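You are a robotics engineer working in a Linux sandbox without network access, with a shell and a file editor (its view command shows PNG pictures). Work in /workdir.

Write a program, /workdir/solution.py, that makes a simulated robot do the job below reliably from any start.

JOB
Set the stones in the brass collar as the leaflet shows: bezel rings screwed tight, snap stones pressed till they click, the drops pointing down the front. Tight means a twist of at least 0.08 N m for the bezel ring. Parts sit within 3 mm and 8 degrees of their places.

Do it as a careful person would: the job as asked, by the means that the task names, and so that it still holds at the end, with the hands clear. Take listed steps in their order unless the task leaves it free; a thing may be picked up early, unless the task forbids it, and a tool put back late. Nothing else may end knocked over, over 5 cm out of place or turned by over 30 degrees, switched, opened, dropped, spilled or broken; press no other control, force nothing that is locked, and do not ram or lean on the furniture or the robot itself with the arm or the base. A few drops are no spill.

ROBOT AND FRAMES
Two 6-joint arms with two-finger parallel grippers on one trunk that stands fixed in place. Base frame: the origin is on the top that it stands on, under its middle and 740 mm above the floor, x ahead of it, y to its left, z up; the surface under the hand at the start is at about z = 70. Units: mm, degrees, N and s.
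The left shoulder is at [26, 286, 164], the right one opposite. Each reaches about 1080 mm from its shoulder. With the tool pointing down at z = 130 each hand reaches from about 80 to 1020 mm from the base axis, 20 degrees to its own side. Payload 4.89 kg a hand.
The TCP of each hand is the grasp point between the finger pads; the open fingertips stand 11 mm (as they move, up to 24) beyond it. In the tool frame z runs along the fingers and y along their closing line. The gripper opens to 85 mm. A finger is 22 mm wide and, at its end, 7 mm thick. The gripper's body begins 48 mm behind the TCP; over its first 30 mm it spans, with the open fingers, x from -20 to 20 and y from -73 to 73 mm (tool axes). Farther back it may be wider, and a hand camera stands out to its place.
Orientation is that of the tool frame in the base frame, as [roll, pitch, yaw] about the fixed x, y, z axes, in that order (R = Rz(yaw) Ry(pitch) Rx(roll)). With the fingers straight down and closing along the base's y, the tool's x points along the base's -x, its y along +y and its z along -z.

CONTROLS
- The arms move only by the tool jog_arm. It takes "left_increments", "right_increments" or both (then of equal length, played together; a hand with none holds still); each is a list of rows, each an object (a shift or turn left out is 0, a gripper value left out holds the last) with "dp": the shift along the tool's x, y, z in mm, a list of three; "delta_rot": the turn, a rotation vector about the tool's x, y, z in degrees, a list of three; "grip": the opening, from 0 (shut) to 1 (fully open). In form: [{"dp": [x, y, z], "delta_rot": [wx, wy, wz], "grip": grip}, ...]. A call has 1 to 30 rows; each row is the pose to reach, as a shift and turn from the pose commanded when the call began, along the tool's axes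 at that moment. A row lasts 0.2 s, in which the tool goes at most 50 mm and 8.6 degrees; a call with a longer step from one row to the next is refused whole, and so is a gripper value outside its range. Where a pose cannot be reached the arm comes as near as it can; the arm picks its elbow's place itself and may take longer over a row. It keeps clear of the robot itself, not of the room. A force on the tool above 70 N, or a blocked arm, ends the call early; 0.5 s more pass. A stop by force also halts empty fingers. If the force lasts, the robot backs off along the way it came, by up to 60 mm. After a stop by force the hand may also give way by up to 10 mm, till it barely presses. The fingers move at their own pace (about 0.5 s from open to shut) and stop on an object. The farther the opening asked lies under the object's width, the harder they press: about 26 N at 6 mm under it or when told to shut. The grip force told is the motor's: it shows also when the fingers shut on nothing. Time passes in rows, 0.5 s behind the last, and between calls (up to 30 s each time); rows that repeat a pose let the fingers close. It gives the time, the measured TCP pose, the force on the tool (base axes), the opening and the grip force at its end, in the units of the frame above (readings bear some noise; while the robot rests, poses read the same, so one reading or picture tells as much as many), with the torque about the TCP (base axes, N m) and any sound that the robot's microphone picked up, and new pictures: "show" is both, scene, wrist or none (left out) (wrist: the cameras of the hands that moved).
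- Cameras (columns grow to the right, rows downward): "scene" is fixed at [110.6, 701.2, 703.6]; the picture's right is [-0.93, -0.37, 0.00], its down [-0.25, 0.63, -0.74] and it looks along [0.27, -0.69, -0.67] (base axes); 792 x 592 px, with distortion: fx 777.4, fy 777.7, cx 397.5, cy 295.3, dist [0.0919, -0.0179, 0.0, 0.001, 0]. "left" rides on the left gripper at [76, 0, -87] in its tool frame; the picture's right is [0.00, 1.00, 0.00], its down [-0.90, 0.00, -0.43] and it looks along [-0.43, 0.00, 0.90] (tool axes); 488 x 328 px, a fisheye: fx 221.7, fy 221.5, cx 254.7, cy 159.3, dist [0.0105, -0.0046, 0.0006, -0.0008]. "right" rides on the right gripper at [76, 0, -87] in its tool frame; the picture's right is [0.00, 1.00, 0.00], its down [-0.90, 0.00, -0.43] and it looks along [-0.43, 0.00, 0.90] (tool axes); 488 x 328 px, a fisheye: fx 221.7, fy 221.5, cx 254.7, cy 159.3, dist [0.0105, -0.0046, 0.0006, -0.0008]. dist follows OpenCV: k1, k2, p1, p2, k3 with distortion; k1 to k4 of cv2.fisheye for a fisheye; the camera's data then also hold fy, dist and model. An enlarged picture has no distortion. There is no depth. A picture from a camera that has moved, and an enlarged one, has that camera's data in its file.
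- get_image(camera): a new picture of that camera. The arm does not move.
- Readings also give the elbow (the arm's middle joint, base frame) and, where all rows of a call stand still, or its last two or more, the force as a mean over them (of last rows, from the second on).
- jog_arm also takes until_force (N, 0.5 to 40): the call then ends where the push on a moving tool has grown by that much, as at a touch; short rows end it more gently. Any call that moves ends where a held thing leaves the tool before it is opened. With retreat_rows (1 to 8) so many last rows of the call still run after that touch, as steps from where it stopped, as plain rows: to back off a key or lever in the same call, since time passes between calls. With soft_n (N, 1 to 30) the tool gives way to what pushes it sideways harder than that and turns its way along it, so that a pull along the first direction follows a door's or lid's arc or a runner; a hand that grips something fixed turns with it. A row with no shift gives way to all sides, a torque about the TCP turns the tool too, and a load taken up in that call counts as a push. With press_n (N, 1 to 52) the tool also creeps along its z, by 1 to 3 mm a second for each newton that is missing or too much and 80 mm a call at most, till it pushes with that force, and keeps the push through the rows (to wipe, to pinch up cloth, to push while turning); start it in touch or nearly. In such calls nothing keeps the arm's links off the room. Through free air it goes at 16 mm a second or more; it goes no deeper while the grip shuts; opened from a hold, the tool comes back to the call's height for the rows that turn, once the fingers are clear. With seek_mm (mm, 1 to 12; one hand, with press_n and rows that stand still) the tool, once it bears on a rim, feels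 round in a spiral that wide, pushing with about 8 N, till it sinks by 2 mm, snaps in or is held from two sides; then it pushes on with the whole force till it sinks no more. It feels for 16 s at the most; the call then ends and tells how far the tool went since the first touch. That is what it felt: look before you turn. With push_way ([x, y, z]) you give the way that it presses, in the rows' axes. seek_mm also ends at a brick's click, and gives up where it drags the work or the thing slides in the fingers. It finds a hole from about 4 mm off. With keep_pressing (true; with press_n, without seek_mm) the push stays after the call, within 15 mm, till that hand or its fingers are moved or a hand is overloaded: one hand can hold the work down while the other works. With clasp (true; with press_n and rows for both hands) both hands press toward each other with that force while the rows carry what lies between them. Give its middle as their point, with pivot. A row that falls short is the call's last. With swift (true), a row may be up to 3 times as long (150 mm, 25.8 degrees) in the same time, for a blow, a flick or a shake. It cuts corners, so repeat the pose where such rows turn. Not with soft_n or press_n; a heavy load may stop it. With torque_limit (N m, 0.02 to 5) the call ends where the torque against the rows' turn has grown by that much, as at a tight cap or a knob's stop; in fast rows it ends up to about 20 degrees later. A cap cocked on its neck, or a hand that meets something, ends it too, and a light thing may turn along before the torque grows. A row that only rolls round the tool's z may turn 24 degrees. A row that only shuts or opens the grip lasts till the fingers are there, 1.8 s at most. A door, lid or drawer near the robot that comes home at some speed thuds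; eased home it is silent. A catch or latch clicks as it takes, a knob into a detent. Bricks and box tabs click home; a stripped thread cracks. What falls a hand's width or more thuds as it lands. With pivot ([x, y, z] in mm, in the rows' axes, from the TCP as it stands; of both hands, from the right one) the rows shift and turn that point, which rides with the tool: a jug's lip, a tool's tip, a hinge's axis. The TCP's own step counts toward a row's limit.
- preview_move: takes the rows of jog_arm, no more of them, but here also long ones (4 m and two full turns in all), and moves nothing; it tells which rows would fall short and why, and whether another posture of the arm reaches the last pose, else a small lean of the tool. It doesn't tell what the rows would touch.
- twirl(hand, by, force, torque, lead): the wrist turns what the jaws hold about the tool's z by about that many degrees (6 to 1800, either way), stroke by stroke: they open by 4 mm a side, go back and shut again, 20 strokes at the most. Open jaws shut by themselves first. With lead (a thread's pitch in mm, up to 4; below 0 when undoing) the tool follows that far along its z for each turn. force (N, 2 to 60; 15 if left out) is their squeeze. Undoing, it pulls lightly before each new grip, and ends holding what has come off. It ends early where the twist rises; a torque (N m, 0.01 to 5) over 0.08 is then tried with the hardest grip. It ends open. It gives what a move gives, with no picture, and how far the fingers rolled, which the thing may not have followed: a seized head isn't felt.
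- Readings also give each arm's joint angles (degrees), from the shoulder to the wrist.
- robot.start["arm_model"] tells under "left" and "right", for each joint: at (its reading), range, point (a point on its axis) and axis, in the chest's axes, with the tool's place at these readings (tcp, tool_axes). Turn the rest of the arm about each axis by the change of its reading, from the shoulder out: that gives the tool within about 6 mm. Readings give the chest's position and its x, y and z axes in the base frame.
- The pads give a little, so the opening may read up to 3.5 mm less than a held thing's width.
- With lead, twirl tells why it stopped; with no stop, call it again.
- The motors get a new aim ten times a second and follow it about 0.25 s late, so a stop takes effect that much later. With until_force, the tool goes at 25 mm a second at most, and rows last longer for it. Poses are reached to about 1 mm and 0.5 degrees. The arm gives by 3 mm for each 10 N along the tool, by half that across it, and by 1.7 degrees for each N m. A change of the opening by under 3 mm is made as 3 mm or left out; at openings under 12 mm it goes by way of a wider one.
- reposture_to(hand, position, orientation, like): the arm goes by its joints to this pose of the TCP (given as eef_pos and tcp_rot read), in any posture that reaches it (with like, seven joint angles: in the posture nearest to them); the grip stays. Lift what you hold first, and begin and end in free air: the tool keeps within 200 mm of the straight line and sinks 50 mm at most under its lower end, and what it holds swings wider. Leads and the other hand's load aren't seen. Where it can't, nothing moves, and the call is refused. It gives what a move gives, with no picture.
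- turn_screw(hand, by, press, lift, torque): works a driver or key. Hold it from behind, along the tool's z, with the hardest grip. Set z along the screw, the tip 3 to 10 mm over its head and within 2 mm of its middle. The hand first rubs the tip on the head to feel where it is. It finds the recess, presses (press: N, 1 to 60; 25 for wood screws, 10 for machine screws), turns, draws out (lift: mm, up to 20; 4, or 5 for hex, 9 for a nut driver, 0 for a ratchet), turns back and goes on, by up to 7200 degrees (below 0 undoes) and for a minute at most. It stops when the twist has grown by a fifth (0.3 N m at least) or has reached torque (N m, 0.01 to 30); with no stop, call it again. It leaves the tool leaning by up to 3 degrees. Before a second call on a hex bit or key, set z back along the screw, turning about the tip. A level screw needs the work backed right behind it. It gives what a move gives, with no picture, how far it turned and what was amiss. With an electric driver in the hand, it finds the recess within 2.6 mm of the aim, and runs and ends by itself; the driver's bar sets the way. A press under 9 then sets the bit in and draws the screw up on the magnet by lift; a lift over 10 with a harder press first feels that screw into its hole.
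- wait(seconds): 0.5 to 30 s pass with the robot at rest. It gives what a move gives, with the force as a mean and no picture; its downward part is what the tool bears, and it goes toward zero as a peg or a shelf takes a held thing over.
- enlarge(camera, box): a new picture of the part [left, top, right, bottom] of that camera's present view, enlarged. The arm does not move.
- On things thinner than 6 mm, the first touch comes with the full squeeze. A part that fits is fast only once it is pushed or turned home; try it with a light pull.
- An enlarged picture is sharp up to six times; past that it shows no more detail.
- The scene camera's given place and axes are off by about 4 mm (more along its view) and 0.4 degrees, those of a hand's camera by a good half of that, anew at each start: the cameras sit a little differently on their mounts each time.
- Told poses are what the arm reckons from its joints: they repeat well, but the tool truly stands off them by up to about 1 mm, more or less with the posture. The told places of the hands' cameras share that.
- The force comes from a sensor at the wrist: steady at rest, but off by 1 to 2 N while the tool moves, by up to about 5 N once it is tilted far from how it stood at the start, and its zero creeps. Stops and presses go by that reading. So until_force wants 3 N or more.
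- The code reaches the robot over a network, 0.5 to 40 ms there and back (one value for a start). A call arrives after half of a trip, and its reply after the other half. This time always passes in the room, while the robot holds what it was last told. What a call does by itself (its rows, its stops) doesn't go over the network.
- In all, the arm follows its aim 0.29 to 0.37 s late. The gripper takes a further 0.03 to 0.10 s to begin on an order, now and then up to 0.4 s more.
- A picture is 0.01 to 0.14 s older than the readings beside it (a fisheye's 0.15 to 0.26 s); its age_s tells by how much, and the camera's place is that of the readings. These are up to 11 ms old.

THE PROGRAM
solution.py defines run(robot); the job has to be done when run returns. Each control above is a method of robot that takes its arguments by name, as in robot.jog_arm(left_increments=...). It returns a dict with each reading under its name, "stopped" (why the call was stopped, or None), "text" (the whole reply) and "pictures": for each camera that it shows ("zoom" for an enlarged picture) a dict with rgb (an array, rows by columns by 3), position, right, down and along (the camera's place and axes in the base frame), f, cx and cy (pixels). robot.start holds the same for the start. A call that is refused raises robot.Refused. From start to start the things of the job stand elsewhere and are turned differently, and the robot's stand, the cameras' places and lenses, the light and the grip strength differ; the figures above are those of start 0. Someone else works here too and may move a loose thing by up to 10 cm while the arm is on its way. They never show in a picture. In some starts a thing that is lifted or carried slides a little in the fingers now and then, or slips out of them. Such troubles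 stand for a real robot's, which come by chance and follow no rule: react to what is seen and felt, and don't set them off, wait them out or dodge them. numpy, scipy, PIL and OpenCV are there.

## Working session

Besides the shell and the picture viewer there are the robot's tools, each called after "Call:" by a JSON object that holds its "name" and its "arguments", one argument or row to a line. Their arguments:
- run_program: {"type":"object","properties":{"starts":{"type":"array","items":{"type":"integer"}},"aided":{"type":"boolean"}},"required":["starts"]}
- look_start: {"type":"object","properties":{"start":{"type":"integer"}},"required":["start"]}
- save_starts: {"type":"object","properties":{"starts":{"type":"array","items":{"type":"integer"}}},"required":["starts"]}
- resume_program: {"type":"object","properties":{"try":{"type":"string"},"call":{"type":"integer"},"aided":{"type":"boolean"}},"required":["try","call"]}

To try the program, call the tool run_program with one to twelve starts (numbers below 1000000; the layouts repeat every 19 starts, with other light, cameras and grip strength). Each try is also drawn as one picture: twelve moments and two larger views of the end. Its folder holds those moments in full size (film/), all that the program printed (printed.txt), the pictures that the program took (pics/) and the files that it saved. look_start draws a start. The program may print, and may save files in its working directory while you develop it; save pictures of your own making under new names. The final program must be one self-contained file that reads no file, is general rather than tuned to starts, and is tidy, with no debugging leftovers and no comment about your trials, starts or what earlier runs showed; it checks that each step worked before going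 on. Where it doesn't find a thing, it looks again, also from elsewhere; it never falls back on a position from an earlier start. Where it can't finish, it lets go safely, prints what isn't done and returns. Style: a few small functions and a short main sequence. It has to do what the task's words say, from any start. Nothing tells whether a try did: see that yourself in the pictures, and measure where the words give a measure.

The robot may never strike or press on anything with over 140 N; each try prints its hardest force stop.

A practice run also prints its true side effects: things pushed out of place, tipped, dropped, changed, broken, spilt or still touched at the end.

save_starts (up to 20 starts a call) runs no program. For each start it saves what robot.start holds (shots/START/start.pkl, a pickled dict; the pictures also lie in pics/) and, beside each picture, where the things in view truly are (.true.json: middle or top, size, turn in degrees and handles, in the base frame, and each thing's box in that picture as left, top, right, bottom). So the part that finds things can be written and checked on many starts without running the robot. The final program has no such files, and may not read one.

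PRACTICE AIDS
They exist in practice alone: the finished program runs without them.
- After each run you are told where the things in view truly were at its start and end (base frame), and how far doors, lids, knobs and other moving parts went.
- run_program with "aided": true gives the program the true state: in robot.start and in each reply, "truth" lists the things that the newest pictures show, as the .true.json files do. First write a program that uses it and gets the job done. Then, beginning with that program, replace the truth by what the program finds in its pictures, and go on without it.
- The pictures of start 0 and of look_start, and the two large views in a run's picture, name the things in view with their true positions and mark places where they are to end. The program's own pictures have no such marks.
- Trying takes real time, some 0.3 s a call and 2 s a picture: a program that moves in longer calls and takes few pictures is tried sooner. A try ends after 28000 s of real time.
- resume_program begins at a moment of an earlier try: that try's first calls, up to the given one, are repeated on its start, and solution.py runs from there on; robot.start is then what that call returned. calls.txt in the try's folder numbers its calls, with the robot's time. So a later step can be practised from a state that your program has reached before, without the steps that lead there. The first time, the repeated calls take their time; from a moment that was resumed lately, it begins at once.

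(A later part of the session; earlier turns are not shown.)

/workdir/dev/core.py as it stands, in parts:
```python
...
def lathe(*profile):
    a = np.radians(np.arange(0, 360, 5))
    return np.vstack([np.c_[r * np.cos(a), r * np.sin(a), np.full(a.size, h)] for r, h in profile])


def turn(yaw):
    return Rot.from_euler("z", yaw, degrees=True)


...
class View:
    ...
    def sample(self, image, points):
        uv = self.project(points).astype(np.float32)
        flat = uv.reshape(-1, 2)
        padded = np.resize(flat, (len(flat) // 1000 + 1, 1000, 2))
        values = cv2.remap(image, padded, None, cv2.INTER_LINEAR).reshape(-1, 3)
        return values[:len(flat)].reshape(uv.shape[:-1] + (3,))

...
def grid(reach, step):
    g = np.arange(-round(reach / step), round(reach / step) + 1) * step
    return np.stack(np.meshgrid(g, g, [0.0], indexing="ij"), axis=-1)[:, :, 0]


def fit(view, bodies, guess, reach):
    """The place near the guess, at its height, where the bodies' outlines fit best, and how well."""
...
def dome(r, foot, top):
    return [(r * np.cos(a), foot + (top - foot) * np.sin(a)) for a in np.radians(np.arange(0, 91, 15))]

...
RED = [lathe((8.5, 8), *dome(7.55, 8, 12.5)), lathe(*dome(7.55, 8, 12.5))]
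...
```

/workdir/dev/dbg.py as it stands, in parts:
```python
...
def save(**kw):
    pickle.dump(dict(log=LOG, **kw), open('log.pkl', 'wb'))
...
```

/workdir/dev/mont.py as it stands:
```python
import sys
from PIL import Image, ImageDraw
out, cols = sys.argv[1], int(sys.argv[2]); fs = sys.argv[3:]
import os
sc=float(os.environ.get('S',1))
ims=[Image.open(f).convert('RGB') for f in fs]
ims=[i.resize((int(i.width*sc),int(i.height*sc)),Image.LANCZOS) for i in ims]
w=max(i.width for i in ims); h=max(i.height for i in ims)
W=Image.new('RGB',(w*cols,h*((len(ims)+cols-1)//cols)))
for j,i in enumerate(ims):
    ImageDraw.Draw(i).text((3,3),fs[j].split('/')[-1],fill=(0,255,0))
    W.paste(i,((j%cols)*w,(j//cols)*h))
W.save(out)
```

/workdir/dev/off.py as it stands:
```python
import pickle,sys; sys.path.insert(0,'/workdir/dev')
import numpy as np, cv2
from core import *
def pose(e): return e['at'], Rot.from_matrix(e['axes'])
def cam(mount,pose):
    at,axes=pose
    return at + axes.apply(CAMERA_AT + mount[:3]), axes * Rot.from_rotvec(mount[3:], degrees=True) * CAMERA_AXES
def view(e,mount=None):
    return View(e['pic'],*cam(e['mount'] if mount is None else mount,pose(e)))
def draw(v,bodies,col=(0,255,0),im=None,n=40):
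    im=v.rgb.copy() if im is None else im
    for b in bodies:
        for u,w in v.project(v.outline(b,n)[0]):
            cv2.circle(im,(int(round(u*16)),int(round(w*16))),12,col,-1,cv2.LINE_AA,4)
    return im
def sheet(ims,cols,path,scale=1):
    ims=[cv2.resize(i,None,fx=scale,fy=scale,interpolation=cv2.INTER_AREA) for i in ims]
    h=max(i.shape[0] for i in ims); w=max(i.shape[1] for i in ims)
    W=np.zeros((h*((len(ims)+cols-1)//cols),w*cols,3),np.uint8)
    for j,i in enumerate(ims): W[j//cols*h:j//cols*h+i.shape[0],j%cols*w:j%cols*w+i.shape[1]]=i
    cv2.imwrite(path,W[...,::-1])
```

View /workdir/start0/pics/000_scene.png

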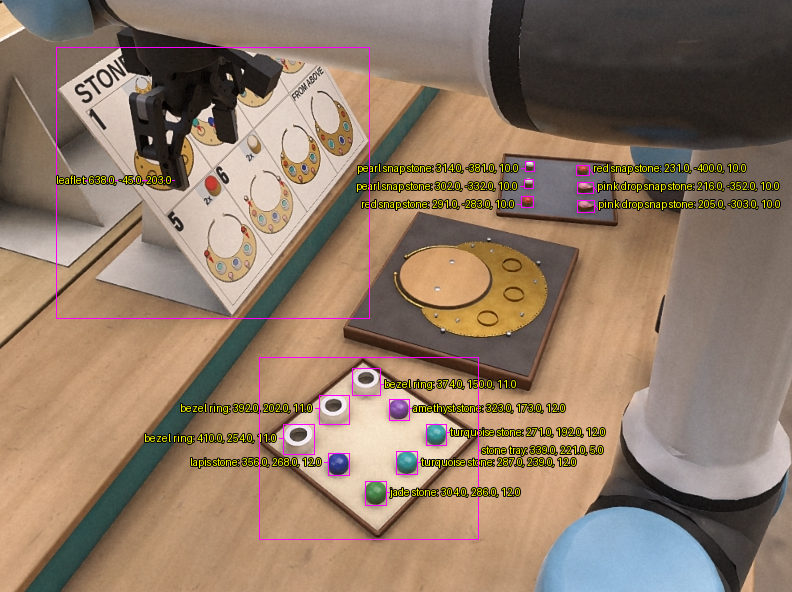

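```bash
cd /workdir; cat > dev/t6.py <<'E'
from off import *
d=pickle.load(open('/workdir/runs/008_start7/log.pkl','rb'))
for i,e in enumerate(d['log']): print(i,e['tag'],e['side'],e['at'],e['P'].round(0),round(e['pic']['f']))
sheet([e['pic']['rgb'] for e in d['log'][:8]],4,'/workdir/pics/a.png',0.9)
E
cd dev; python t6.py; ls /workdir/runs/008_start7 /workdir/runs/002_start1
```

```text
0 survey left [299.5 279.7 330.2] [290. 280.  10.] 431
1 survey right [ 299.6 -279.7  329.2] [ 290. -280.   10.] 428
2 survey_collar left [3.007e+02 1.000e-01 3.301e+02] [300.   0.  25.] 420
3 calib_all left [3.303e+02 3.000e-01 1.501e+02] [285. -50.  28.] 370
4 calib_0 left [3.303e+02 3.000e-01 1.501e+02] [229. -50.  28.] 766
5 calib_1 left [3.303e+02 3.000e-01 1.501e+02] [316.  26.  28.] 1115
6 calib_2 left [3.303e+02 3.000e-01 1.501e+02] [ 316. -126.   28.] 942
7 calib_all left [ 300.2 -100.5  150. ] [285. -50.  28.] 421
8 calib_0 left [ 300.2 -100.5  150. ] [229. -50.  28.] 862
9 calib_1 left [ 300.2 -100.5  150. ] [316.  26.  28.] 1064
10 calib_2 left [ 300.2 -100.5  150. ] [ 316. -126.   28.] 1201
11 calib_all left [280.3 -79.8 149.7] [285. -50.  28.] 408
12 calib_0 left [280.3 -79.8 149.7] [229. -50.  28.] 1036
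13 calib_1 left [280.3 -79.8 149.7] [316.  26.  28.] 792
14 calib_2 left [280.3 -79.8 149.7] [ 316. -126.   28.] 1265
15 calib_all left [249.8 -10.6 150.3] [285. -50.  28.] 389
16 calib_0 left [249.8 -10.6 150.3] [229. -50.  28.] 1201
17 calib_1 left [249.8 -10.6 150.3] [316.  26.  28.] 896
18 calib_2 left [249.8 -10.6 150.3] [ 316. -126.   28.] 785
19 calib_all left [270.6 -99.8 150.8] [285. -50.  28.] 417
20 calib_0 left [270.6 -99.8 150.8] [229. -50.  28.] 1237
21 calib_1 left [270.6 -99.8 150.8] [316.  26.  28.] 828
22 calib_2 left [270.6 -99.8 150.8] [ 316. -126.   28.] 993
23 near jade stone left [391.5 266.1  84.9] [352. 266.  12.] 1256
24 top jade stone left [428.5 266.   85.2] [352. 266.  12.] 1034
25 near lapis stone left [443.6 248.   85. ] [404. 248.  12.] 1239
26 top lapis stone left [480.6 247.9  84.8] [404. 248.  12.] 1033
27 near bezel ring left [497.9 233.9  85.1] [458. 234.  11.] 1254
28 top bezel ring left [524.6 233.4  84.9] [458. 234.  11.] 1135
29 near turquoise stone left [384.5 218.2  81.3] [335. 218.  12.] 1147
30 top turquoise stone left [410.7 217.5  84.5] [335. 218.  12.] 1024
31 near amethyst stone left [411.2 153.5  84.8] [371. 153.  12.] 1248
32 top amethyst stone left [447.  153.1  84.5] [371. 153.  12.] 1039
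33 near red snap stone left [ 340.4 -239.6   84.7] [ 302. -240.   10.] 1257
34 top red snap stone left [ 378.7 -240.2   86. ] [ 302. -240.   10.] 1046
35 near pink drop snap stone left [ 253.8 -246.1   84.9] [ 214. -247.   10.] 1252
36 top pink drop snap stone left [ 289.5 -247.7   84.5] [ 214. -247.   10.] 1039
37 near pearl snap stone left [ 346.4 -289.5   84.8] [ 306. -290.   10.] 1250
38 top pearl snap stone left [ 382.  -290.5   84.6] [ 306. -290.   10.] 1049
/workdir/runs/002_start1:
pics

/workdir/runs/008_start7:
calls.txt
film
film.png
log.pkl
pics
printed.txt
solution.py
```

View /workdir/pics/a.png

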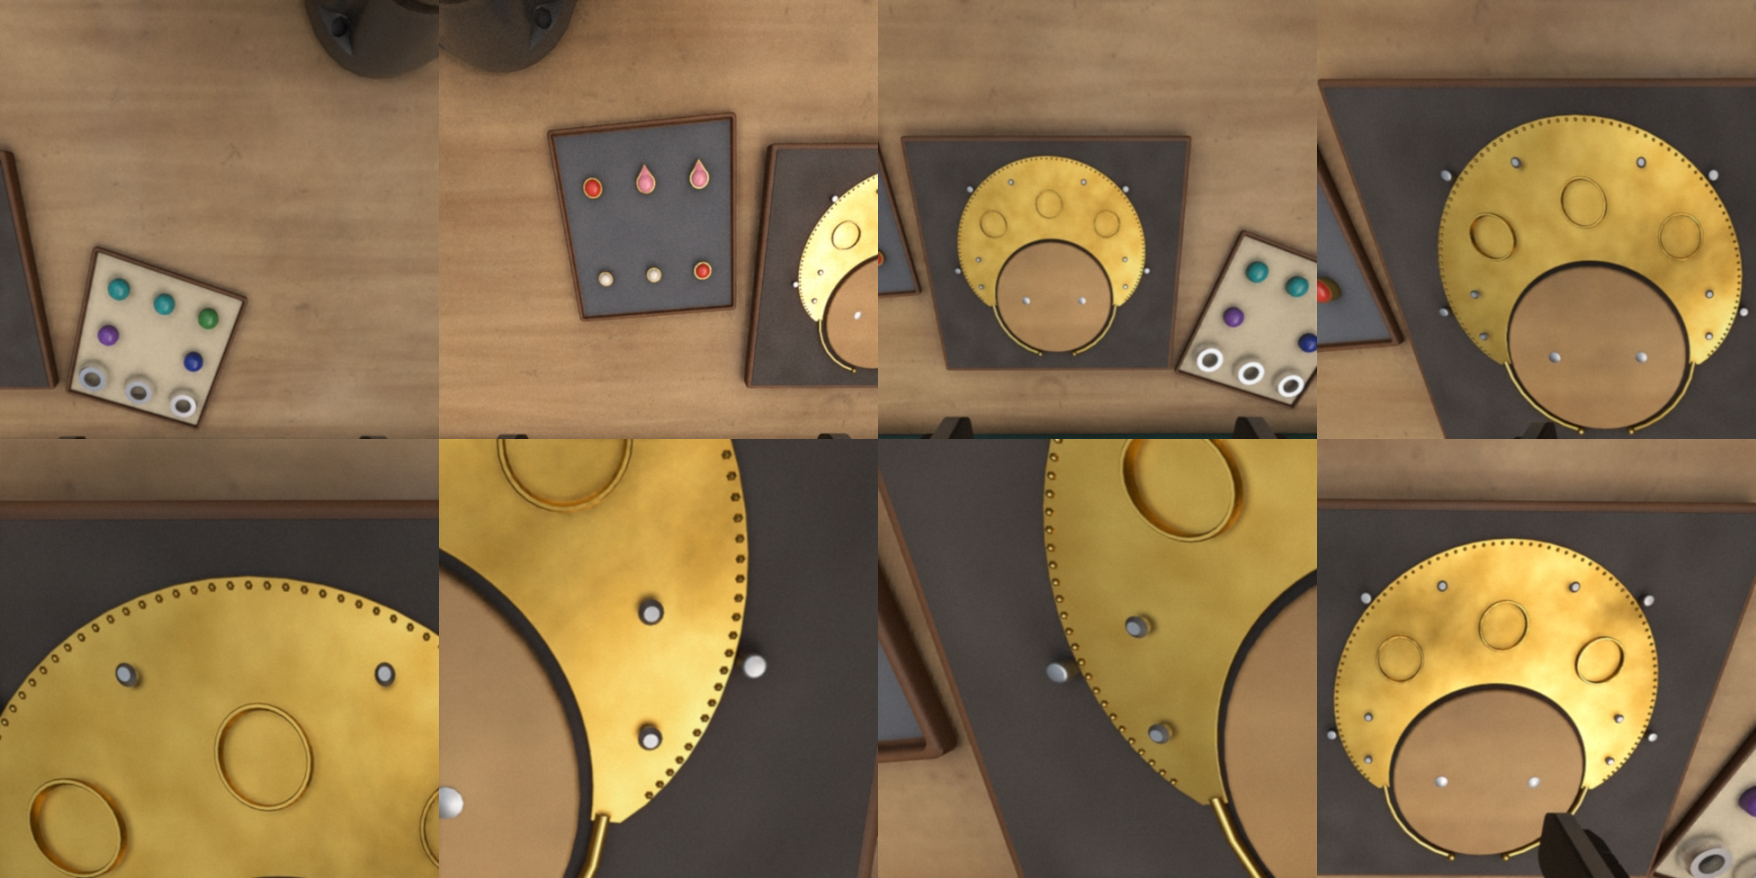

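```bash
cd /workdir/dev; cat > t6.py <<'E'
from off import *
d=pickle.load(open('/workdir/runs/008_start7/log.pkl','rb'))
m=np.load('m8.npy')
L=d['log']
es=[L[i] for i in (23,24,25,26,29,30,31,32)]
res=[]
for r in (11.0,11.25,11.5):
  for foot in (6,7,8,9,10):
    for top in (14.5,15):
      B=[lathe((r,0),*dome(r,foot,top))]
      sc=[];P=[]
      for e in es:
        p,s=fit(view(e,m),B,np.r_[e['P'][:2],4],3); sc.append(s);P.append(p)
      P=np.array(P)
      res.append((np.mean(sc),r,foot,top,(P[::2]-P[1::2])[:,:2].round(2).ravel()))
for x in sorted(res,key=lambda x:-x[0])[:8]: print(x)
ims=[]
_,r,foot,top,_=max(res,key=lambda x:x[0])
B=[lathe((r,0),*dome(r,foot,top))]
for i in (25,26,29,30):
    v=view(L[i],m); p,s=fit(v,B,np.r_[L[i]['P'][:2],4],3); ims.append(draw(v,[b+p for b in B]))
ims+=[L[i]['pic']['rgb'] for i in (35,36,33,37)]
sheet(ims,4,'/workdir/pics/a.png',0.9)
E
python t6.py
```

```text
(np.float32(0.71987236), 11.25, 7, 14.5, array([0.71, 0.11, 0.38, 0.3 , 0.41, 0.15, 0.38, 0.19]))
(np.float32(0.7186065), 11.25, 7, 15, array([0.68, 0.15, 0.38, 0.3 , 0.38, 0.15, 0.34, 0.19]))
(np.float32(0.70984054), 11.25, 6, 15, array([0.75, 0.19, 0.41, 0.37, 0.52, 0.11, 0.49, 0.19]))
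(np.float32(0.70878196), 11.25, 6, 14.5, array([0.79, 0.23, 0.45, 0.37, 0.52, 0.08, 0.52, 0.19]))
(np.float32(0.70811486), 11.25, 8, 14.5, array([0.56, 0.19, 0.23, 0.26, 0.34, 0.15, 0.26, 0.19]))
(np.float32(0.7032951), 11.25, 8, 15, array([0.53, 0.15, 0.19, 0.26, 0.34, 0.15, 0.22, 0.19]))
(np.float32(0.7029023), 11.0, 10, 14.5, array([ 0.22,  0.23, -0.04,  0.26,  0.08,  0.15,  0.  ,  0.15]))
(np.float32(0.7022207), 11.0, 10, 15, array([ 0.22,  0.23, -0.07,  0.26,  0.08,  0.15,  0.  ,  0.15]))
```

View /workdir/pics/a.png

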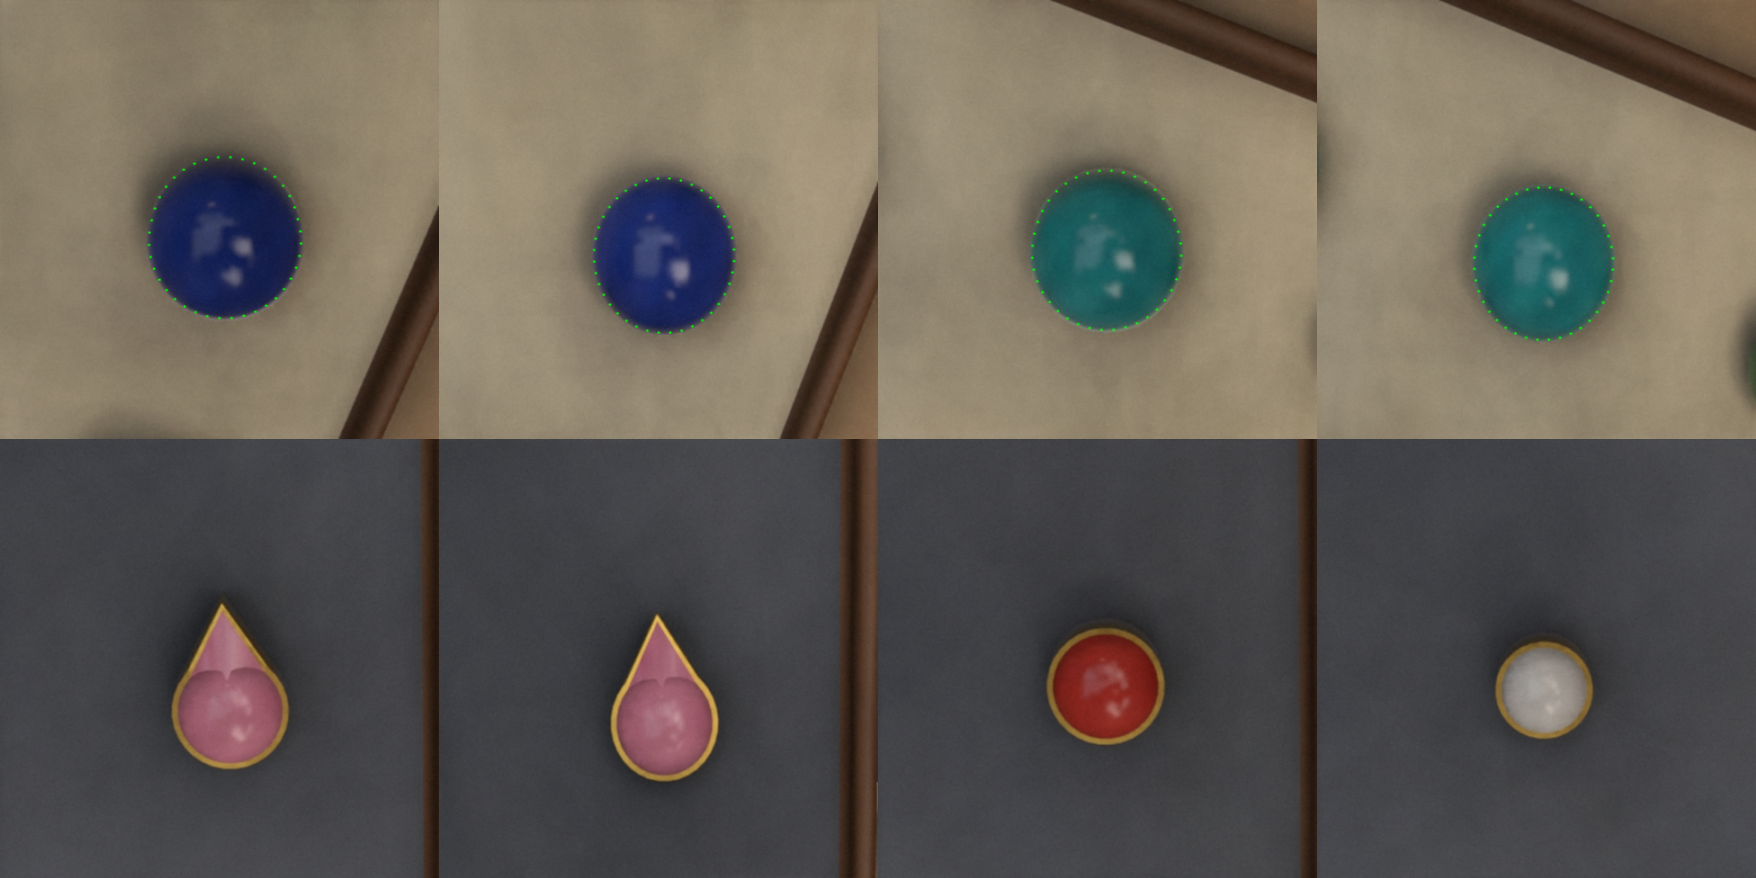

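```bash
cd /workdir/dev; cat > t6.py <<'E'
from off import *
for r in ('010','014','015'):
    d=pickle.load(open(f'/workdir/runs/{r}_start7/log.pkl','rb'))
    print(r,[(i,e['tag']) for i,e in enumerate(d['log'])])
d=pickle.load(open('/workdir/runs/008_start7/log.pkl','rb'))
m=np.load('m8.npy')
L=d['log']
es=[L[i] for i in (23,24,25,26,29,30,31,32)]
def chroma(v,k):
    s=np.sqrt(v.rgb.astype(np.float32)); s=s-k*s.mean(2,keepdims=True)+8
    v.rgb=s*s; return v
for k in (0.6,0.9):
 res=[]
 for r in (10.8,11.0,11.25):
  for foot in (6,7,8,9,10):
    for top in (15,):
      B=[lathe((r,0),*dome(r,foot,top))]
      sc=[];P=[]
      for e in es:
        p,s=fit(chroma(view(e,m),k),B,np.r_[e['P'][:2],4],3); sc.append(s);P.append(p)
      P=np.array(P)
      res.append((np.mean(sc),r,foot,top,(P[::2]-P[1::2])[:,:2].round(2).ravel()))
 for x in sorted(res,key=lambda x:-x[0])[:5]: print(k,x)
res=[]
for tip in (15,15.5,16,16.5,17):
  for tip2 in (13,13.5,14,14.5,15):
    D=[np.vstack([RED[0],[tip,0,8]]),np.vstack([RED[1],[tip2,0,8]])]
    out=[]
    for i in (35,36):
        v=view(L[i],m)
        out.append(max((fit(v,[turn(y).apply(b) for b in D],np.r_[217,-247,4],1.5)[::-1]+(y,) for y in np.arange(168,184,2)),key=lambda t:t[0]))
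    res.append((out[0][0]+out[1][0],tip,tip2,out))
for x in sorted(res,key=lambda x:-x[0])[:4]: print(x)
E
time python t6.py
```

```text
010 [(0, 'pre lapis'), (1, 'gripped lapis'), (2, 'held lapis'), (3, 'cup'), (4, 'over cup'), (5, 'placed lapis'), (6, 'pre ring'), (7, 'gripped ring'), (8, 'held ring'), (9, 'over cup'), (10, 'ring set')]
014 [(0, 'pre snap'), (1, 'held snap'), (2, 'stud'), (3, 'over'), (4, 'placed'), (5, 'pre snap'), (6, 'held snap'), (7, 'stud'), (8, 'over'), (9, 'placed')]
015 [(0, 'pre snap'), (1, 'held snap'), (2, 'stud'), (3, 'set'), (4, 'placed'), (5, 'pre snap'), (6, 'held snap'), (7, 'stud'), (8, 'set'), (9, 'placed')]
0.6 (np.float32(0.5371574), 11.25, 7, 15, array([0.68, 0.11, 0.41, 0.3 , 0.34, 0.15, 0.41, 0.19]))
0.6 (np.float32(0.53387976), 11.25, 8, 15, array([0.49, 0.15, 0.19, 0.26, 0.3 , 0.15, 0.19, 0.19]))
0.6 (np.float32(0.5314465), 11.25, 6, 15, array([0.68, 0.23, 0.64, 0.26, 0.41, 0.04, 0.56, 0.08]))
0.6 (np.float32(0.5271503), 11.0, 10, 15, array([0.15, 0.23, 0.08, 0.26, 0.04, 0.04, 0.  , 0.15]))
0.6 (np.float32(0.5251348), 11.0, 9, 15, array([ 0.26,  0.22,  0.34,  0.19,  0.08, -0.08,  0.3 ,  0.07]))
0.9 (np.float32(0.47124094), 11.25, 8, 15, array([0.41, 0.15, 0.19, 0.26, 0.3 , 0.19, 0.19, 0.22]))
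0.9 (np.float32(0.46961233), 11.25, 7, 15, array([0.45, 0.08, 0.37, 0.26, 0.3 , 0.04, 0.38, 0.19]))
0.9 (np.float32(0.46755782), 11.25, 9, 15, array([0.3 , 0.11, 0.07, 0.34, 0.11, 0.15, 0.08, 0.22]))
0.9 (np.float32(0.46618718), 11.25, 6, 15, array([ 0.56, -0.04,  0.56,  0.37,  0.34, -0.07,  0.71,  0.26]))
0.9 (np.float32(0.46446836), 11.0, 10, 15, array([-0.04, -0.04,  0.04,  0.34, -0.04, -0.08,  0.08,  0.3 ]))
(np.float32(2.0045178), 15, 15, [(np.float32(0.8974525), array([ 217.4875, -247.    ,    4.    ]), np.int64(182)), (np.float32(1.1070653), array([ 217.2625, -247.225 ,    4.    ]), np.int64(182))])
(np.float32(1.963138), 15.5, 15, [(np.float32(0.8793926), array([ 217.525 , -247.0375,    4.    ]), np.int64(182)), (np.float32(1.0837454), array([ 217.2625, -247.225 ,    4.    ]), np.int64(182))])
(np.float32(1.9403057), 16.5, 15, [(np.float32(0.87536675), array([ 217.525, -247.   ,    4.   ]), np.int64(182)), (np.float32(1.064939), array([ 217.2625, -247.1875,    4.    ]), np.int64(182))])
(np.float32(1.9377576), 15, 14.5, [(np.float32(0.86804616), array([ 217.4875, -247.0375,    4.    ]), np.int64(182)), (np.float32(1.0697114), array([ 217.2625, -247.225 ,    4.    ]), np.int64(182))])
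real	0m14.239s
user	0m11.912s
sys	0m2.504s
```

```bash
cd /workdir/dev; cat > t6.py <<'E'
from off import *
m=np.load('m8.npy')
L=pickle.load(open('/workdir/runs/008_start7/log.pkl','rb'))['log']
M=pickle.load(open('/workdir/runs/015_start7/log.pkl','rb'))['log']
N=pickle.load(open('/workdir/runs/010_start7/log.pkl','rb'))['log']
res=[]
for tip in (16.5,17,17.5,18,18.5):
  for tip2 in (15,15.5,16,16.5):
    D=[np.vstack([RED[0],[tip,0,8]]),np.vstack([RED[1],[tip2,0,8]])]
    out=[]
    for i in (35,36):
        v=view(L[i],m)
        out.append(max((fit(v,[turn(y).apply(b) for b in D],np.r_[217,-247,4],1.5)[::-1]+(y,) for y in np.arange(181,188,1)),key=lambda t:t[0]))
    res.append((out[0][0]+out[1][0],tip,tip2,out,D))
res.sort(key=lambda x:-x[0])
for x in res[:4]: print(x[:4])
D=res[0][4]; ims=[]
for i,o in zip((35,36),res[0][3]):
    ims.append(draw(view(L[i],m),[turn(o[2]).apply(b)+o[1] for b in D]))
ims+=[M[i]['pic']['rgb'] for i in (6,8,9,1,4)]+[N[i]['pic']['rgb'] for i in (2,4,5,6,8,9,10)]
sheet(ims,5,'/workdir/pics/a.png',0.75)
E
time python t6.py
```

```text
(np.float32(2.062046), 16.5, 16.5, [(np.float32(0.93771046), array([ 217.6375, -246.8875,    4.    ]), np.int64(185)), (np.float32(1.1243355), array([ 217.375 , -247.1125,    4.    ]), np.int64(185))])
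(np.float32(2.0480669), 16.5, 16, [(np.float32(0.93287224), array([ 217.6  , -246.925,    4.   ]), np.int64(185)), (np.float32(1.1151947), array([ 217.3375, -247.15  ,    4.    ]), np.int64(185))])
(np.float32(2.0363445), 16.5, 15.5, [(np.float32(0.92795515), array([ 217.5625, -246.925 ,    4.    ]), np.int64(186)), (np.float32(1.1083894), array([ 217.3375, -247.15  ,    4.    ]), np.int64(183))])
(np.float32(2.0085535), 16.5, 15, [(np.float32(0.91312516), array([ 217.6375, -246.9625,    4.    ]), np.int64(184)), (np.float32(1.0954283), array([ 217.375 , -247.1125,    4.    ]), np.int64(185))])
real	0m5.799s
user	0m4.864s
sys	0m1.113s
```

View /workdir/pics/a.png

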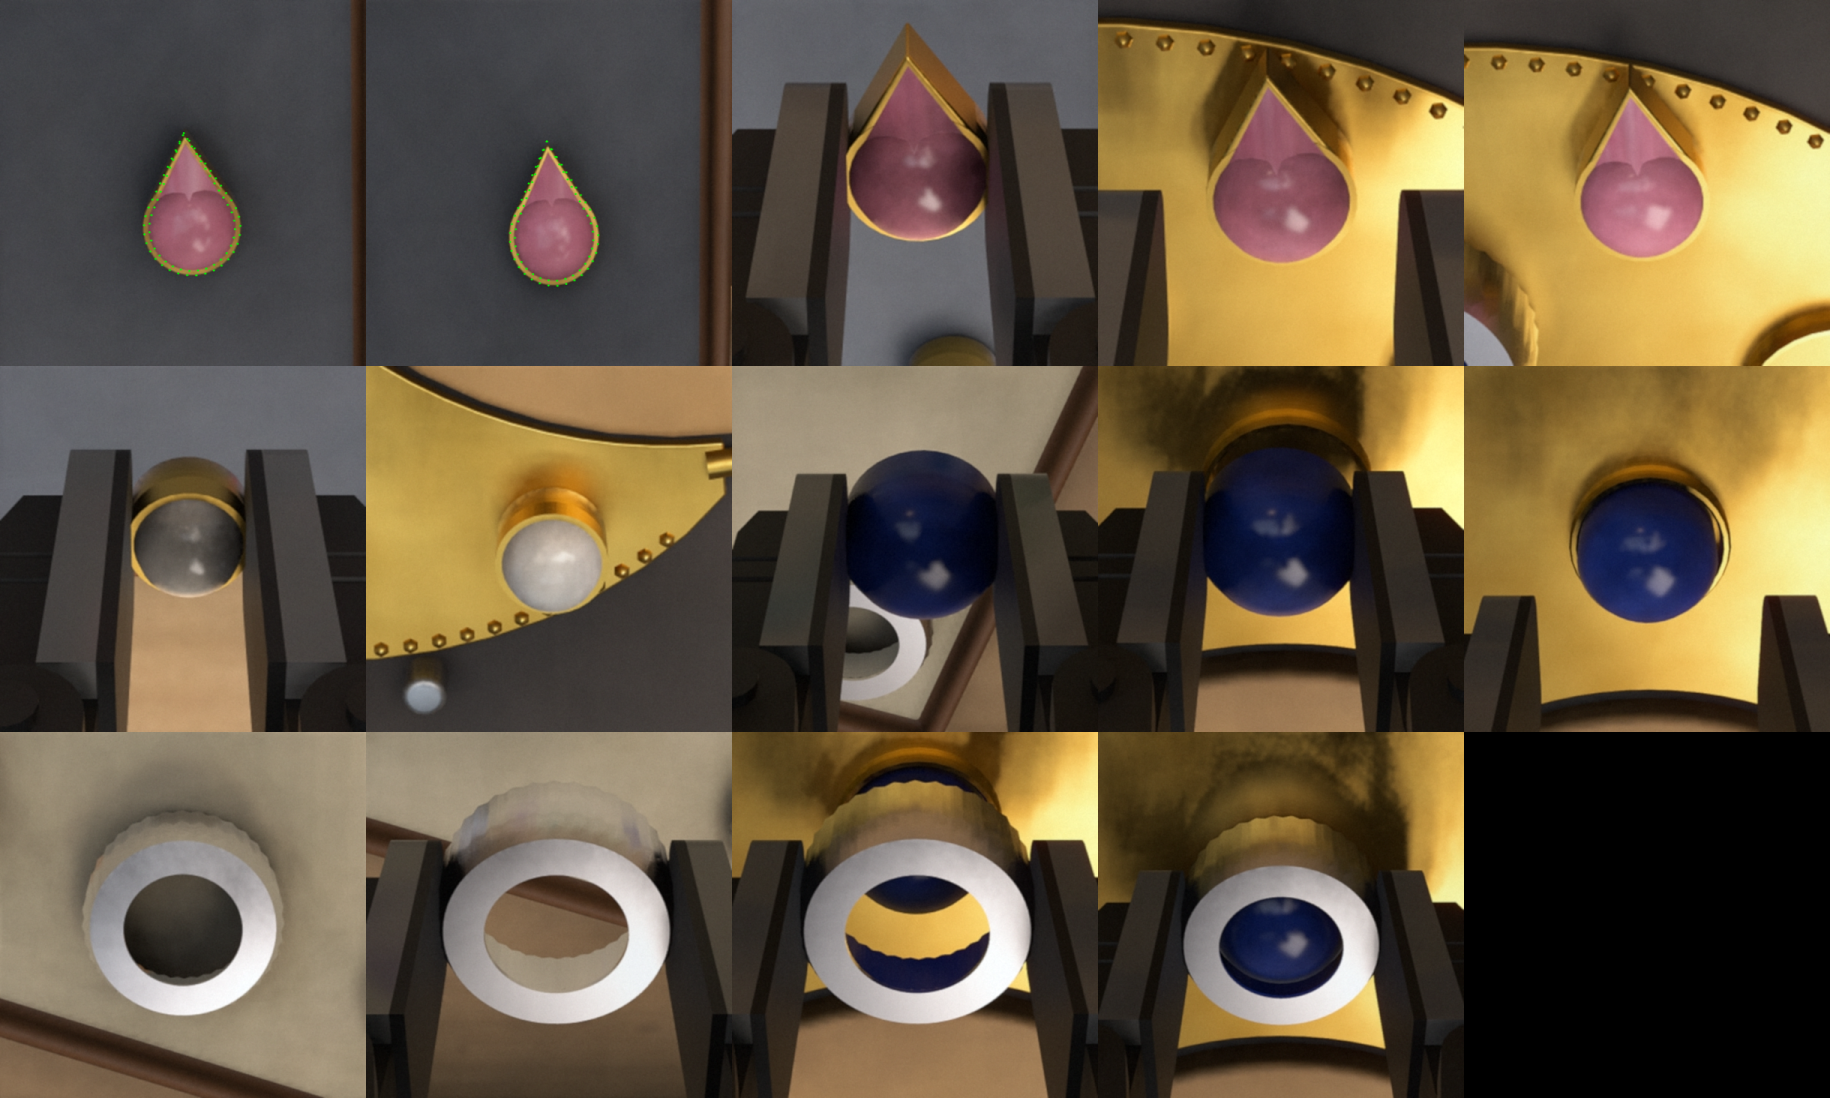

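```bash
cd /workdir/dev; cat > t6.py <<'E'
from off import *
m=np.load('m8.npy')
L=pickle.load(open('/workdir/runs/008_start7/log.pkl','rb'))['log']
M=pickle.load(open('/workdir/runs/015_start7/log.pkl','rb'))['log']
ims=[]
for e,P in ((L[36],[217.3,-247.1,4]),(L[35],[217.3,-247.1,4]),(M[9],[226.3,-11.5,23.8])):
    v=view(e,m); p,s=fit(v,RED,np.array(P),5); print(p,s)
    g=grid(20,1/15)+p+[0,0,8]
    im=v.sample(v.rgb,g).copy()
    for k in range(-20,21,5):
        c=int((k+20)*15); im[c,::4]=(0,255,0); im[::4,c]=(0,255,0)
    ims.append(im)
sheet(ims,3,'/workdir/pics/a.png',1)
E
time python t6.py
```

```text
[ 217.2625 -247.15      4.    ] 0.95599
[ 217.5    -246.9125    4.    ] 0.74314237
[228.4875 -16.075   23.8   ] 0.56869584
real	0m0.757s
user	0m0.848s
sys	0m0.108s
```

View /workdir/pics/a.png

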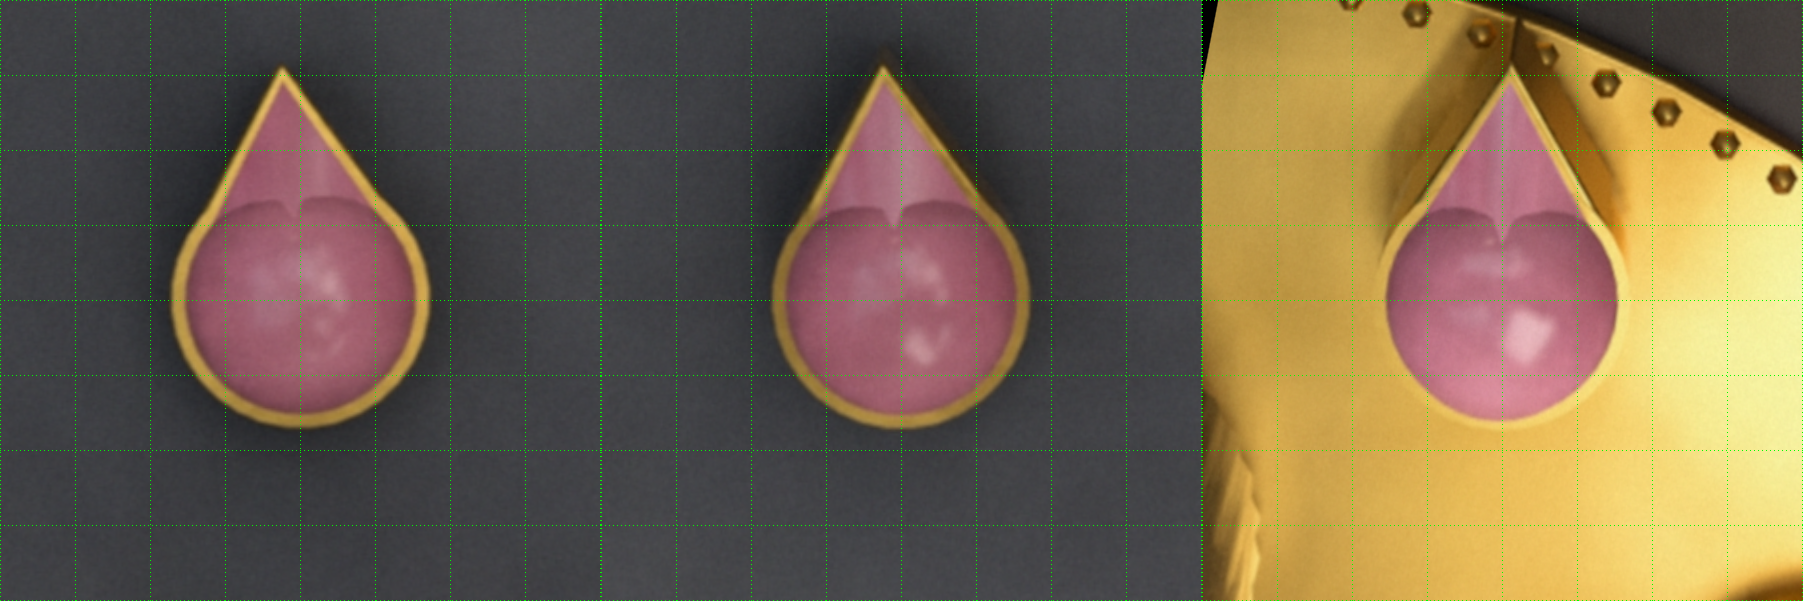

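```bash
cd /workdir; cut -c1-700 runs/012_start7/printed.txt | head -12; echo; cut -c1-600 runs/013_start7/printed.txt | head -8; echo; tail -5 runs/015_start7/printed.txt | cut -c1-500; sed -n '/^def run/,$p' runs/012_start7/solution.py; python -c "
import pickle;d=pickle.load(open('shots/0/start.pkl','rb'));print(d.keys())"
```

```text
turn l t 88.5 [248.5, -50.8, 52.7] [-179.9, 0.2, 10.0] yaw -170.0 F [-0.5, 0.6, 2.8] M [0.06, 0.04, 0.02] gap 32.1 29.7 
back l t 96.1 [248.7, -50.9, 51.6] [-179.9, 0.0, 179.9] yaw -0.1 F [0.4, -0.4, 0.2] M [0.1, 0.05, 0.01] gap 32.7 31.3 
turn l t 100.8 [249.4, -50.5, 51.0] [-179.9, 0.0, 9.8] yaw -170.2 F [-0.7, 0.5, 5.8] M [0.13, 0.04, 0.03] gap 32.7 30.6 
back l t 108.7 [248.8, -50.4, 49.6] [179.9, 0.0, 179.9] yaw 0.0 F [-0.3, 0.3, 1.7] M [0.04, 0.01, -0.01] gap 33.2 30.8 
turn l t 112.0 [248.7, -50.4, 49.4] [-180.0, 0.1, 79.9] yaw -100.1 F [-0.5, 0.7, 2.7] M [0.06, 0.0, 0.02] gap 33.2 30.7 
step l t 119.8 [248.6, -50.4, 47.8] [179.9, 0.1, 170.2] yaw -9.8 F [-1.3, 1.0, 5.1] M [0.11, -0.03, 0.02] gap 32.7 30.3 
step l t 121.4 [248.6, -50.4, 47.8] [179.9, 0.1, 160.0] yaw -20.0 F [-0.3, 0.7, 3.1] M [0.04, 0.04, 0.03] gap 32.7 30.8 
step l t 123.1 [248.6, -50.3, 47.8] [179.9, 0.1, 150.0] yaw -30.0 F [-0.4, 1.3, 5.1] M [0.06, 0.07, 0.01] gap 32.7 30.9 
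step l t 124.8 [248.6, -50.3, 47.8] [179.9, 0.1, 140.1] yaw -39.9 F [-1.0, 0.9, 5.5] M [0.11, 0.0, 0.03] gap 32.7 30.7 
step l t 126.4 [248.6, -50.3, 47.7] [179.9, 0.1, 130.3] yaw -49.7 F [-0.7, 0.9, 5.5] M [0.09, 0.04, 0.03] gap 32.7 30.8 
step l t 128.1 [248.6, -50.3, 47.7] [180.0, 0.1, 120.3] yaw -59.7 F [-0.6, 0.9, 5.5] M [0.12, 0.05, 0.02] gap 32.7 30.7 
step l t 129.7 [248.6, -50.3, 47.7] [180.0, 0.1, 110.2] yaw -69.8 F [-0.5, 1.1, 5.4] M [0.09, 0.04, 0.02] gap 32.7 31.1 

 l t 160.3 [249.1, -50.5, 50.9] [-179.9, 0.0, 130.0] yaw -50.0 F [0.1, 0.0, -0.2] M [0.04, -0.03, 0.0] gap 33.2 30.6 
-53.9 [249.1, -50.5, 50.9] [-0.2, -0.3, -0.2] [0.07, -0.03, 0.05] 
-58.0 [249.2, -50.5, 50.9] [0.1, -0.1, 0.0] [0.05, 0.03, 0.05] 
-61.7 [249.2, -50.5, 50.9] [0.1, -0.2, 0.4] [0.07, 0.02, 0.07] 
-65.7 [249.1, -50.3, 50.9] [-0.1, 0.5, 0.1] [0.15, 0.02, 0.1] 
-69.8 [248.9, -50.3, 50.9] [-0.5, 0.9, 0.0] [0.0, -0.04, 0.08] 
-73.5 [248.7, -50.2, 50.9] [0.0, 1.4, 0.1] [-0.02, -0.01, 0.14] 
-77.8 [248.4, -50.1, 50.8] [0.6, 3.9, 0.4] [0.14, 0.08, 0.13] 

held [-0.7   0.22 27.29] 0.73066545 16.7
[228.32278132 -15.24132825  28.        ] 0.9181737
[-0.2 -0.2  3.4] [-0.3 -0.4 -2.6] [-0.3, -0.3, 0.6] 16.7 stopped in row 8 (left hand): 
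top l t 292.6 [227.5, -16.0, 61.0] [-179.7, -0.3, 172.2] yaw -7.8 F [0.3, -0.2, 1.0] M [0.04, 0.03, 0.04] gap 0.0 20.8 stopped in row 13 (left hand): the force on the tool changed by as much as was asked; the commanded pose now lies on the row's line, as far along as the tool got
press l t 294.8 [227.5, -16.1, 59.5] [-179.8, -0.2, 172.2] yaw -7.8 F [-5.2, 6.8, 30.0] M [0.27, 0.11, 0.03] gap 0.0 21.4 heard: snap
def run(robot):
    L, R = resume(robot)
    L.mount=np.array([3.02,-0.63,-3.04,0.11,-0.10,-0.21]); collar=np.array([309.92,-50.11,0.18])
    T=on_collar(collar,CUPS[0])
    def stroke(deg,step,**kw):
        n=int(abs(deg)/step)
        L.jog([dict(delta_rot=[0,0,deg*k/n]) for k in range(1,n+1)]+[dict(delta_rot=[0,0,deg])]*3, **kw)
    def back():
        L.grip(44); stroke(-170,10); L.grip(0)
    for i in range(2):
        stroke(170,10,press_n=4,torque_limit=0.15); show(L,'turn'); back(); show(L,'back')
    stroke(100,10,press_n=4,torque_limit=0.15); show(L,'turn')
    L.grip(44); stroke(-100,10); L.grip(0)
    for i in range(18):
        stroke(10,5,press_n=4); show(L,'step')
    shot(L,T,30,'turned')
    save()
dict_keys(['stopped', 'text', 'time', 'left_eef_pos', 'left_tcp_rot', 'left_contact_force', 'left_moment', 'left_finger_gap', 'left_grip_force', 'left_joint angles', 'left_elbow', 'right_eef_pos', 'right_tcp_rot', 'right_contact_force', 'right_moment', 'right_finger_gap', 'right_grip_force', 'right_joint angles', 'right_elbow', 'chest position', 'chest axes', 'pictures', 'arm_model'])
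```

```bash
cd /workdir; python dev/mont.py pics/a.png 5 $(for i in $(seq 0 18); do echo shots/$i/pics/000_scene.png; done) ; python -c "
from PIL import Image
i=Image.open('pics/a.png'); i.resize((1900,int(i.height*1900/i.width)),Image.LANCZOS).save('pics/a.png')"
```

```text
(no output)
```

View /workdir/pics/a.png

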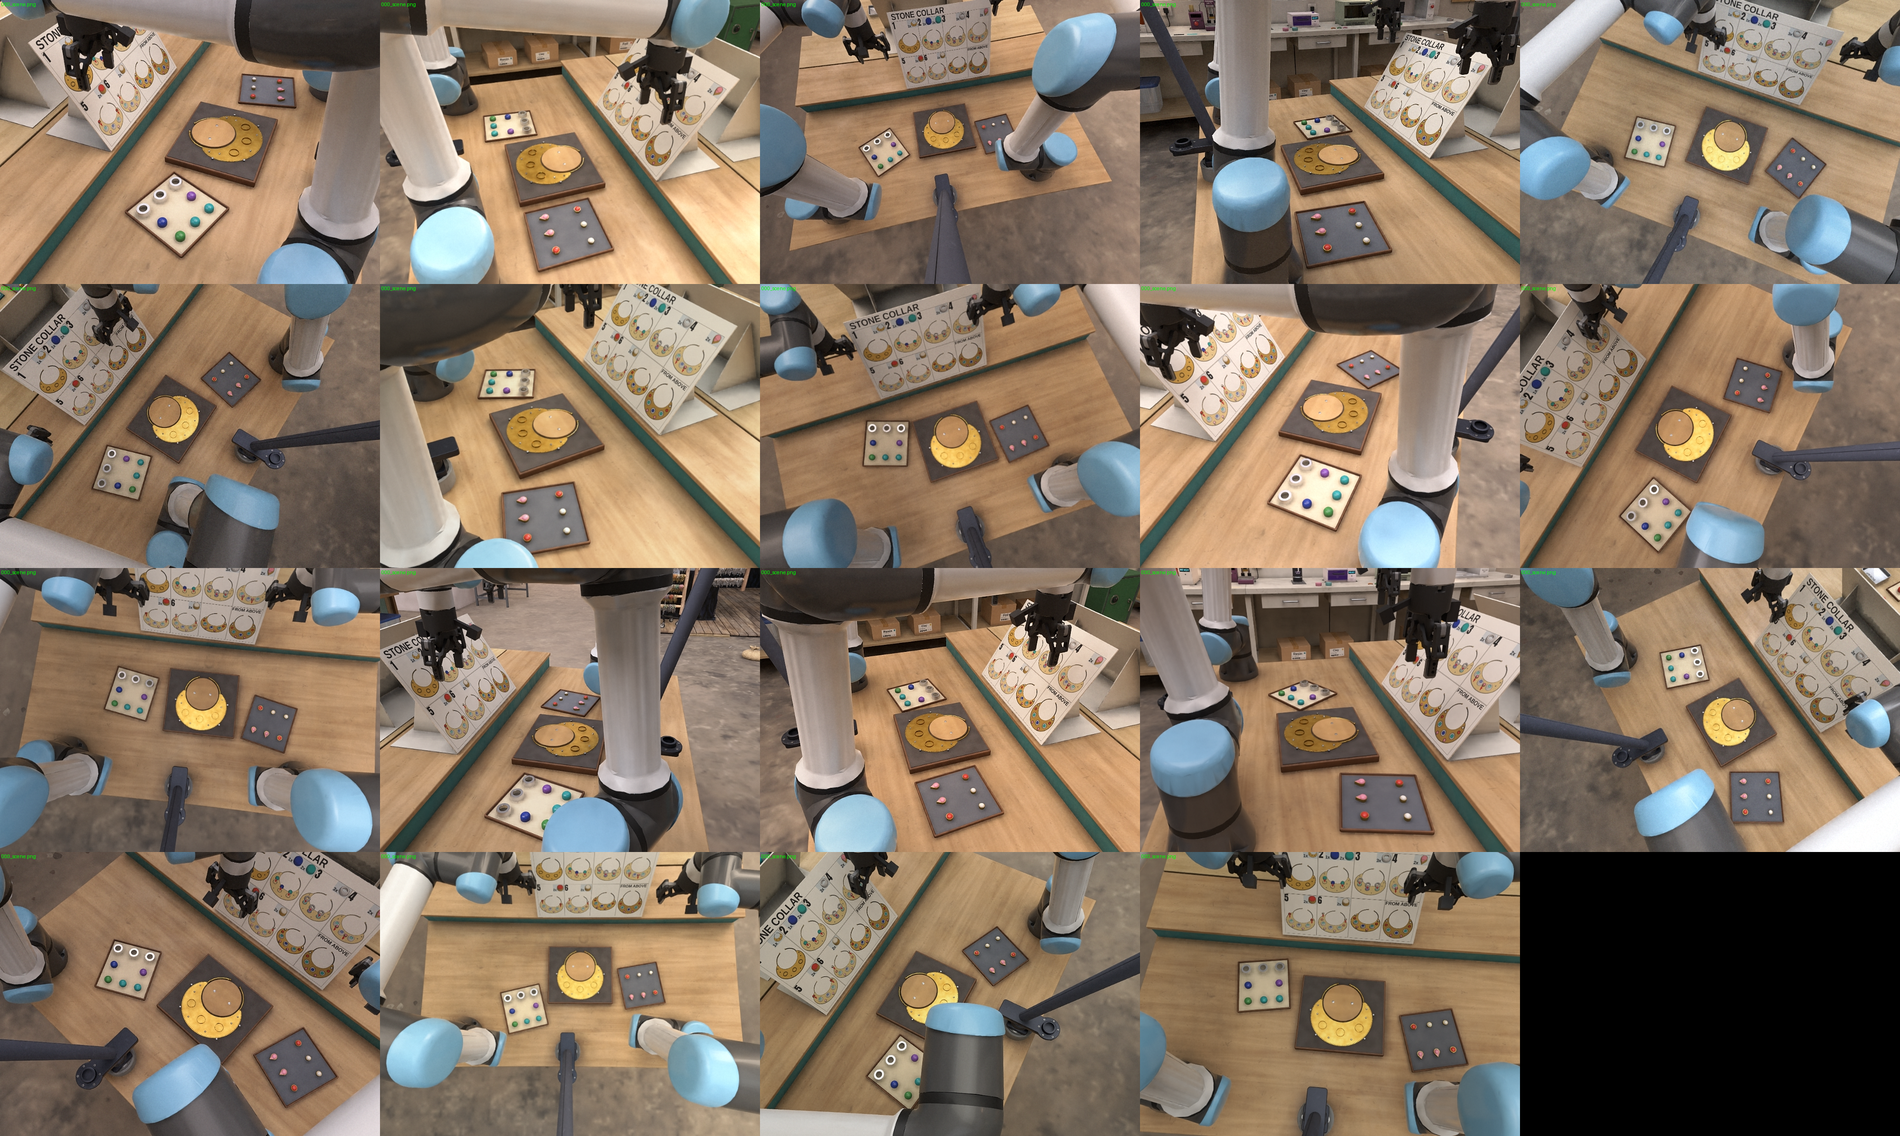

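```bash
cd /workdir; grep -h -i -A3 "twirl\|rolled" runs/01[013]_start7/printed.txt | cut -c1-600 | head -12; grep -h twirl runs/01*_start7/calls.txt | head -5 | cut -c1-300; grep -h "preview" runs/*/solution.py | head -3
```

```text
twirl l t 122.0 [249.5, -50.6, 52.1] [-179.8, 0.2, 0.3] yaw -179.7 F [-0.1, 0.2, 0.2] M [-0.03, 0.0, 0.02] gap 48.3 0.2 fingers rolled: 180.0 | strokes: 3
twirl l t 146.9 [250.0, -50.2, 51.9] [-179.6, 0.1, 0.3] yaw -179.7 F [-0.3, -0.1, 0.3] M [0.03, -0.04, 0.02] gap 48.3 0.1 fingers rolled: 180.0 | strokes: 3
twirl l t 179.7 [248.9, -49.4, 51.2] [-179.4, 0.0, -0.2] yaw -180.2 F [0.3, -0.2, 0.1] M [0.04, 0.05, 0.0] gap 48.3 0.1 fingers rolled: 147.0 | strokes: 4 | stopped: the twist at the wrist rose to the torque asked for
twirl l t 199.9 [249.2, -48.6, 51.2] [179.7, -0.7, 114.3] yaw -65.7 F [-0.1, -0.1, 0.4] M [0.05, -0.01, 0.0] gap 48.3 0.0 fingers rolled: 1.0 | strokes: 2 | stopped: the twist at the wrist rose to the torque asked for
74 122.0 s twirl
76 146.9 s twirl
78 179.7 s twirl
80 199.9 s twirl
74 122.0 s twirl
    return A.robot.preview_move(**{A.side+'_increments':rows})
    r = A.robot.preview_move(**{A.side+'_increments':rows})
```

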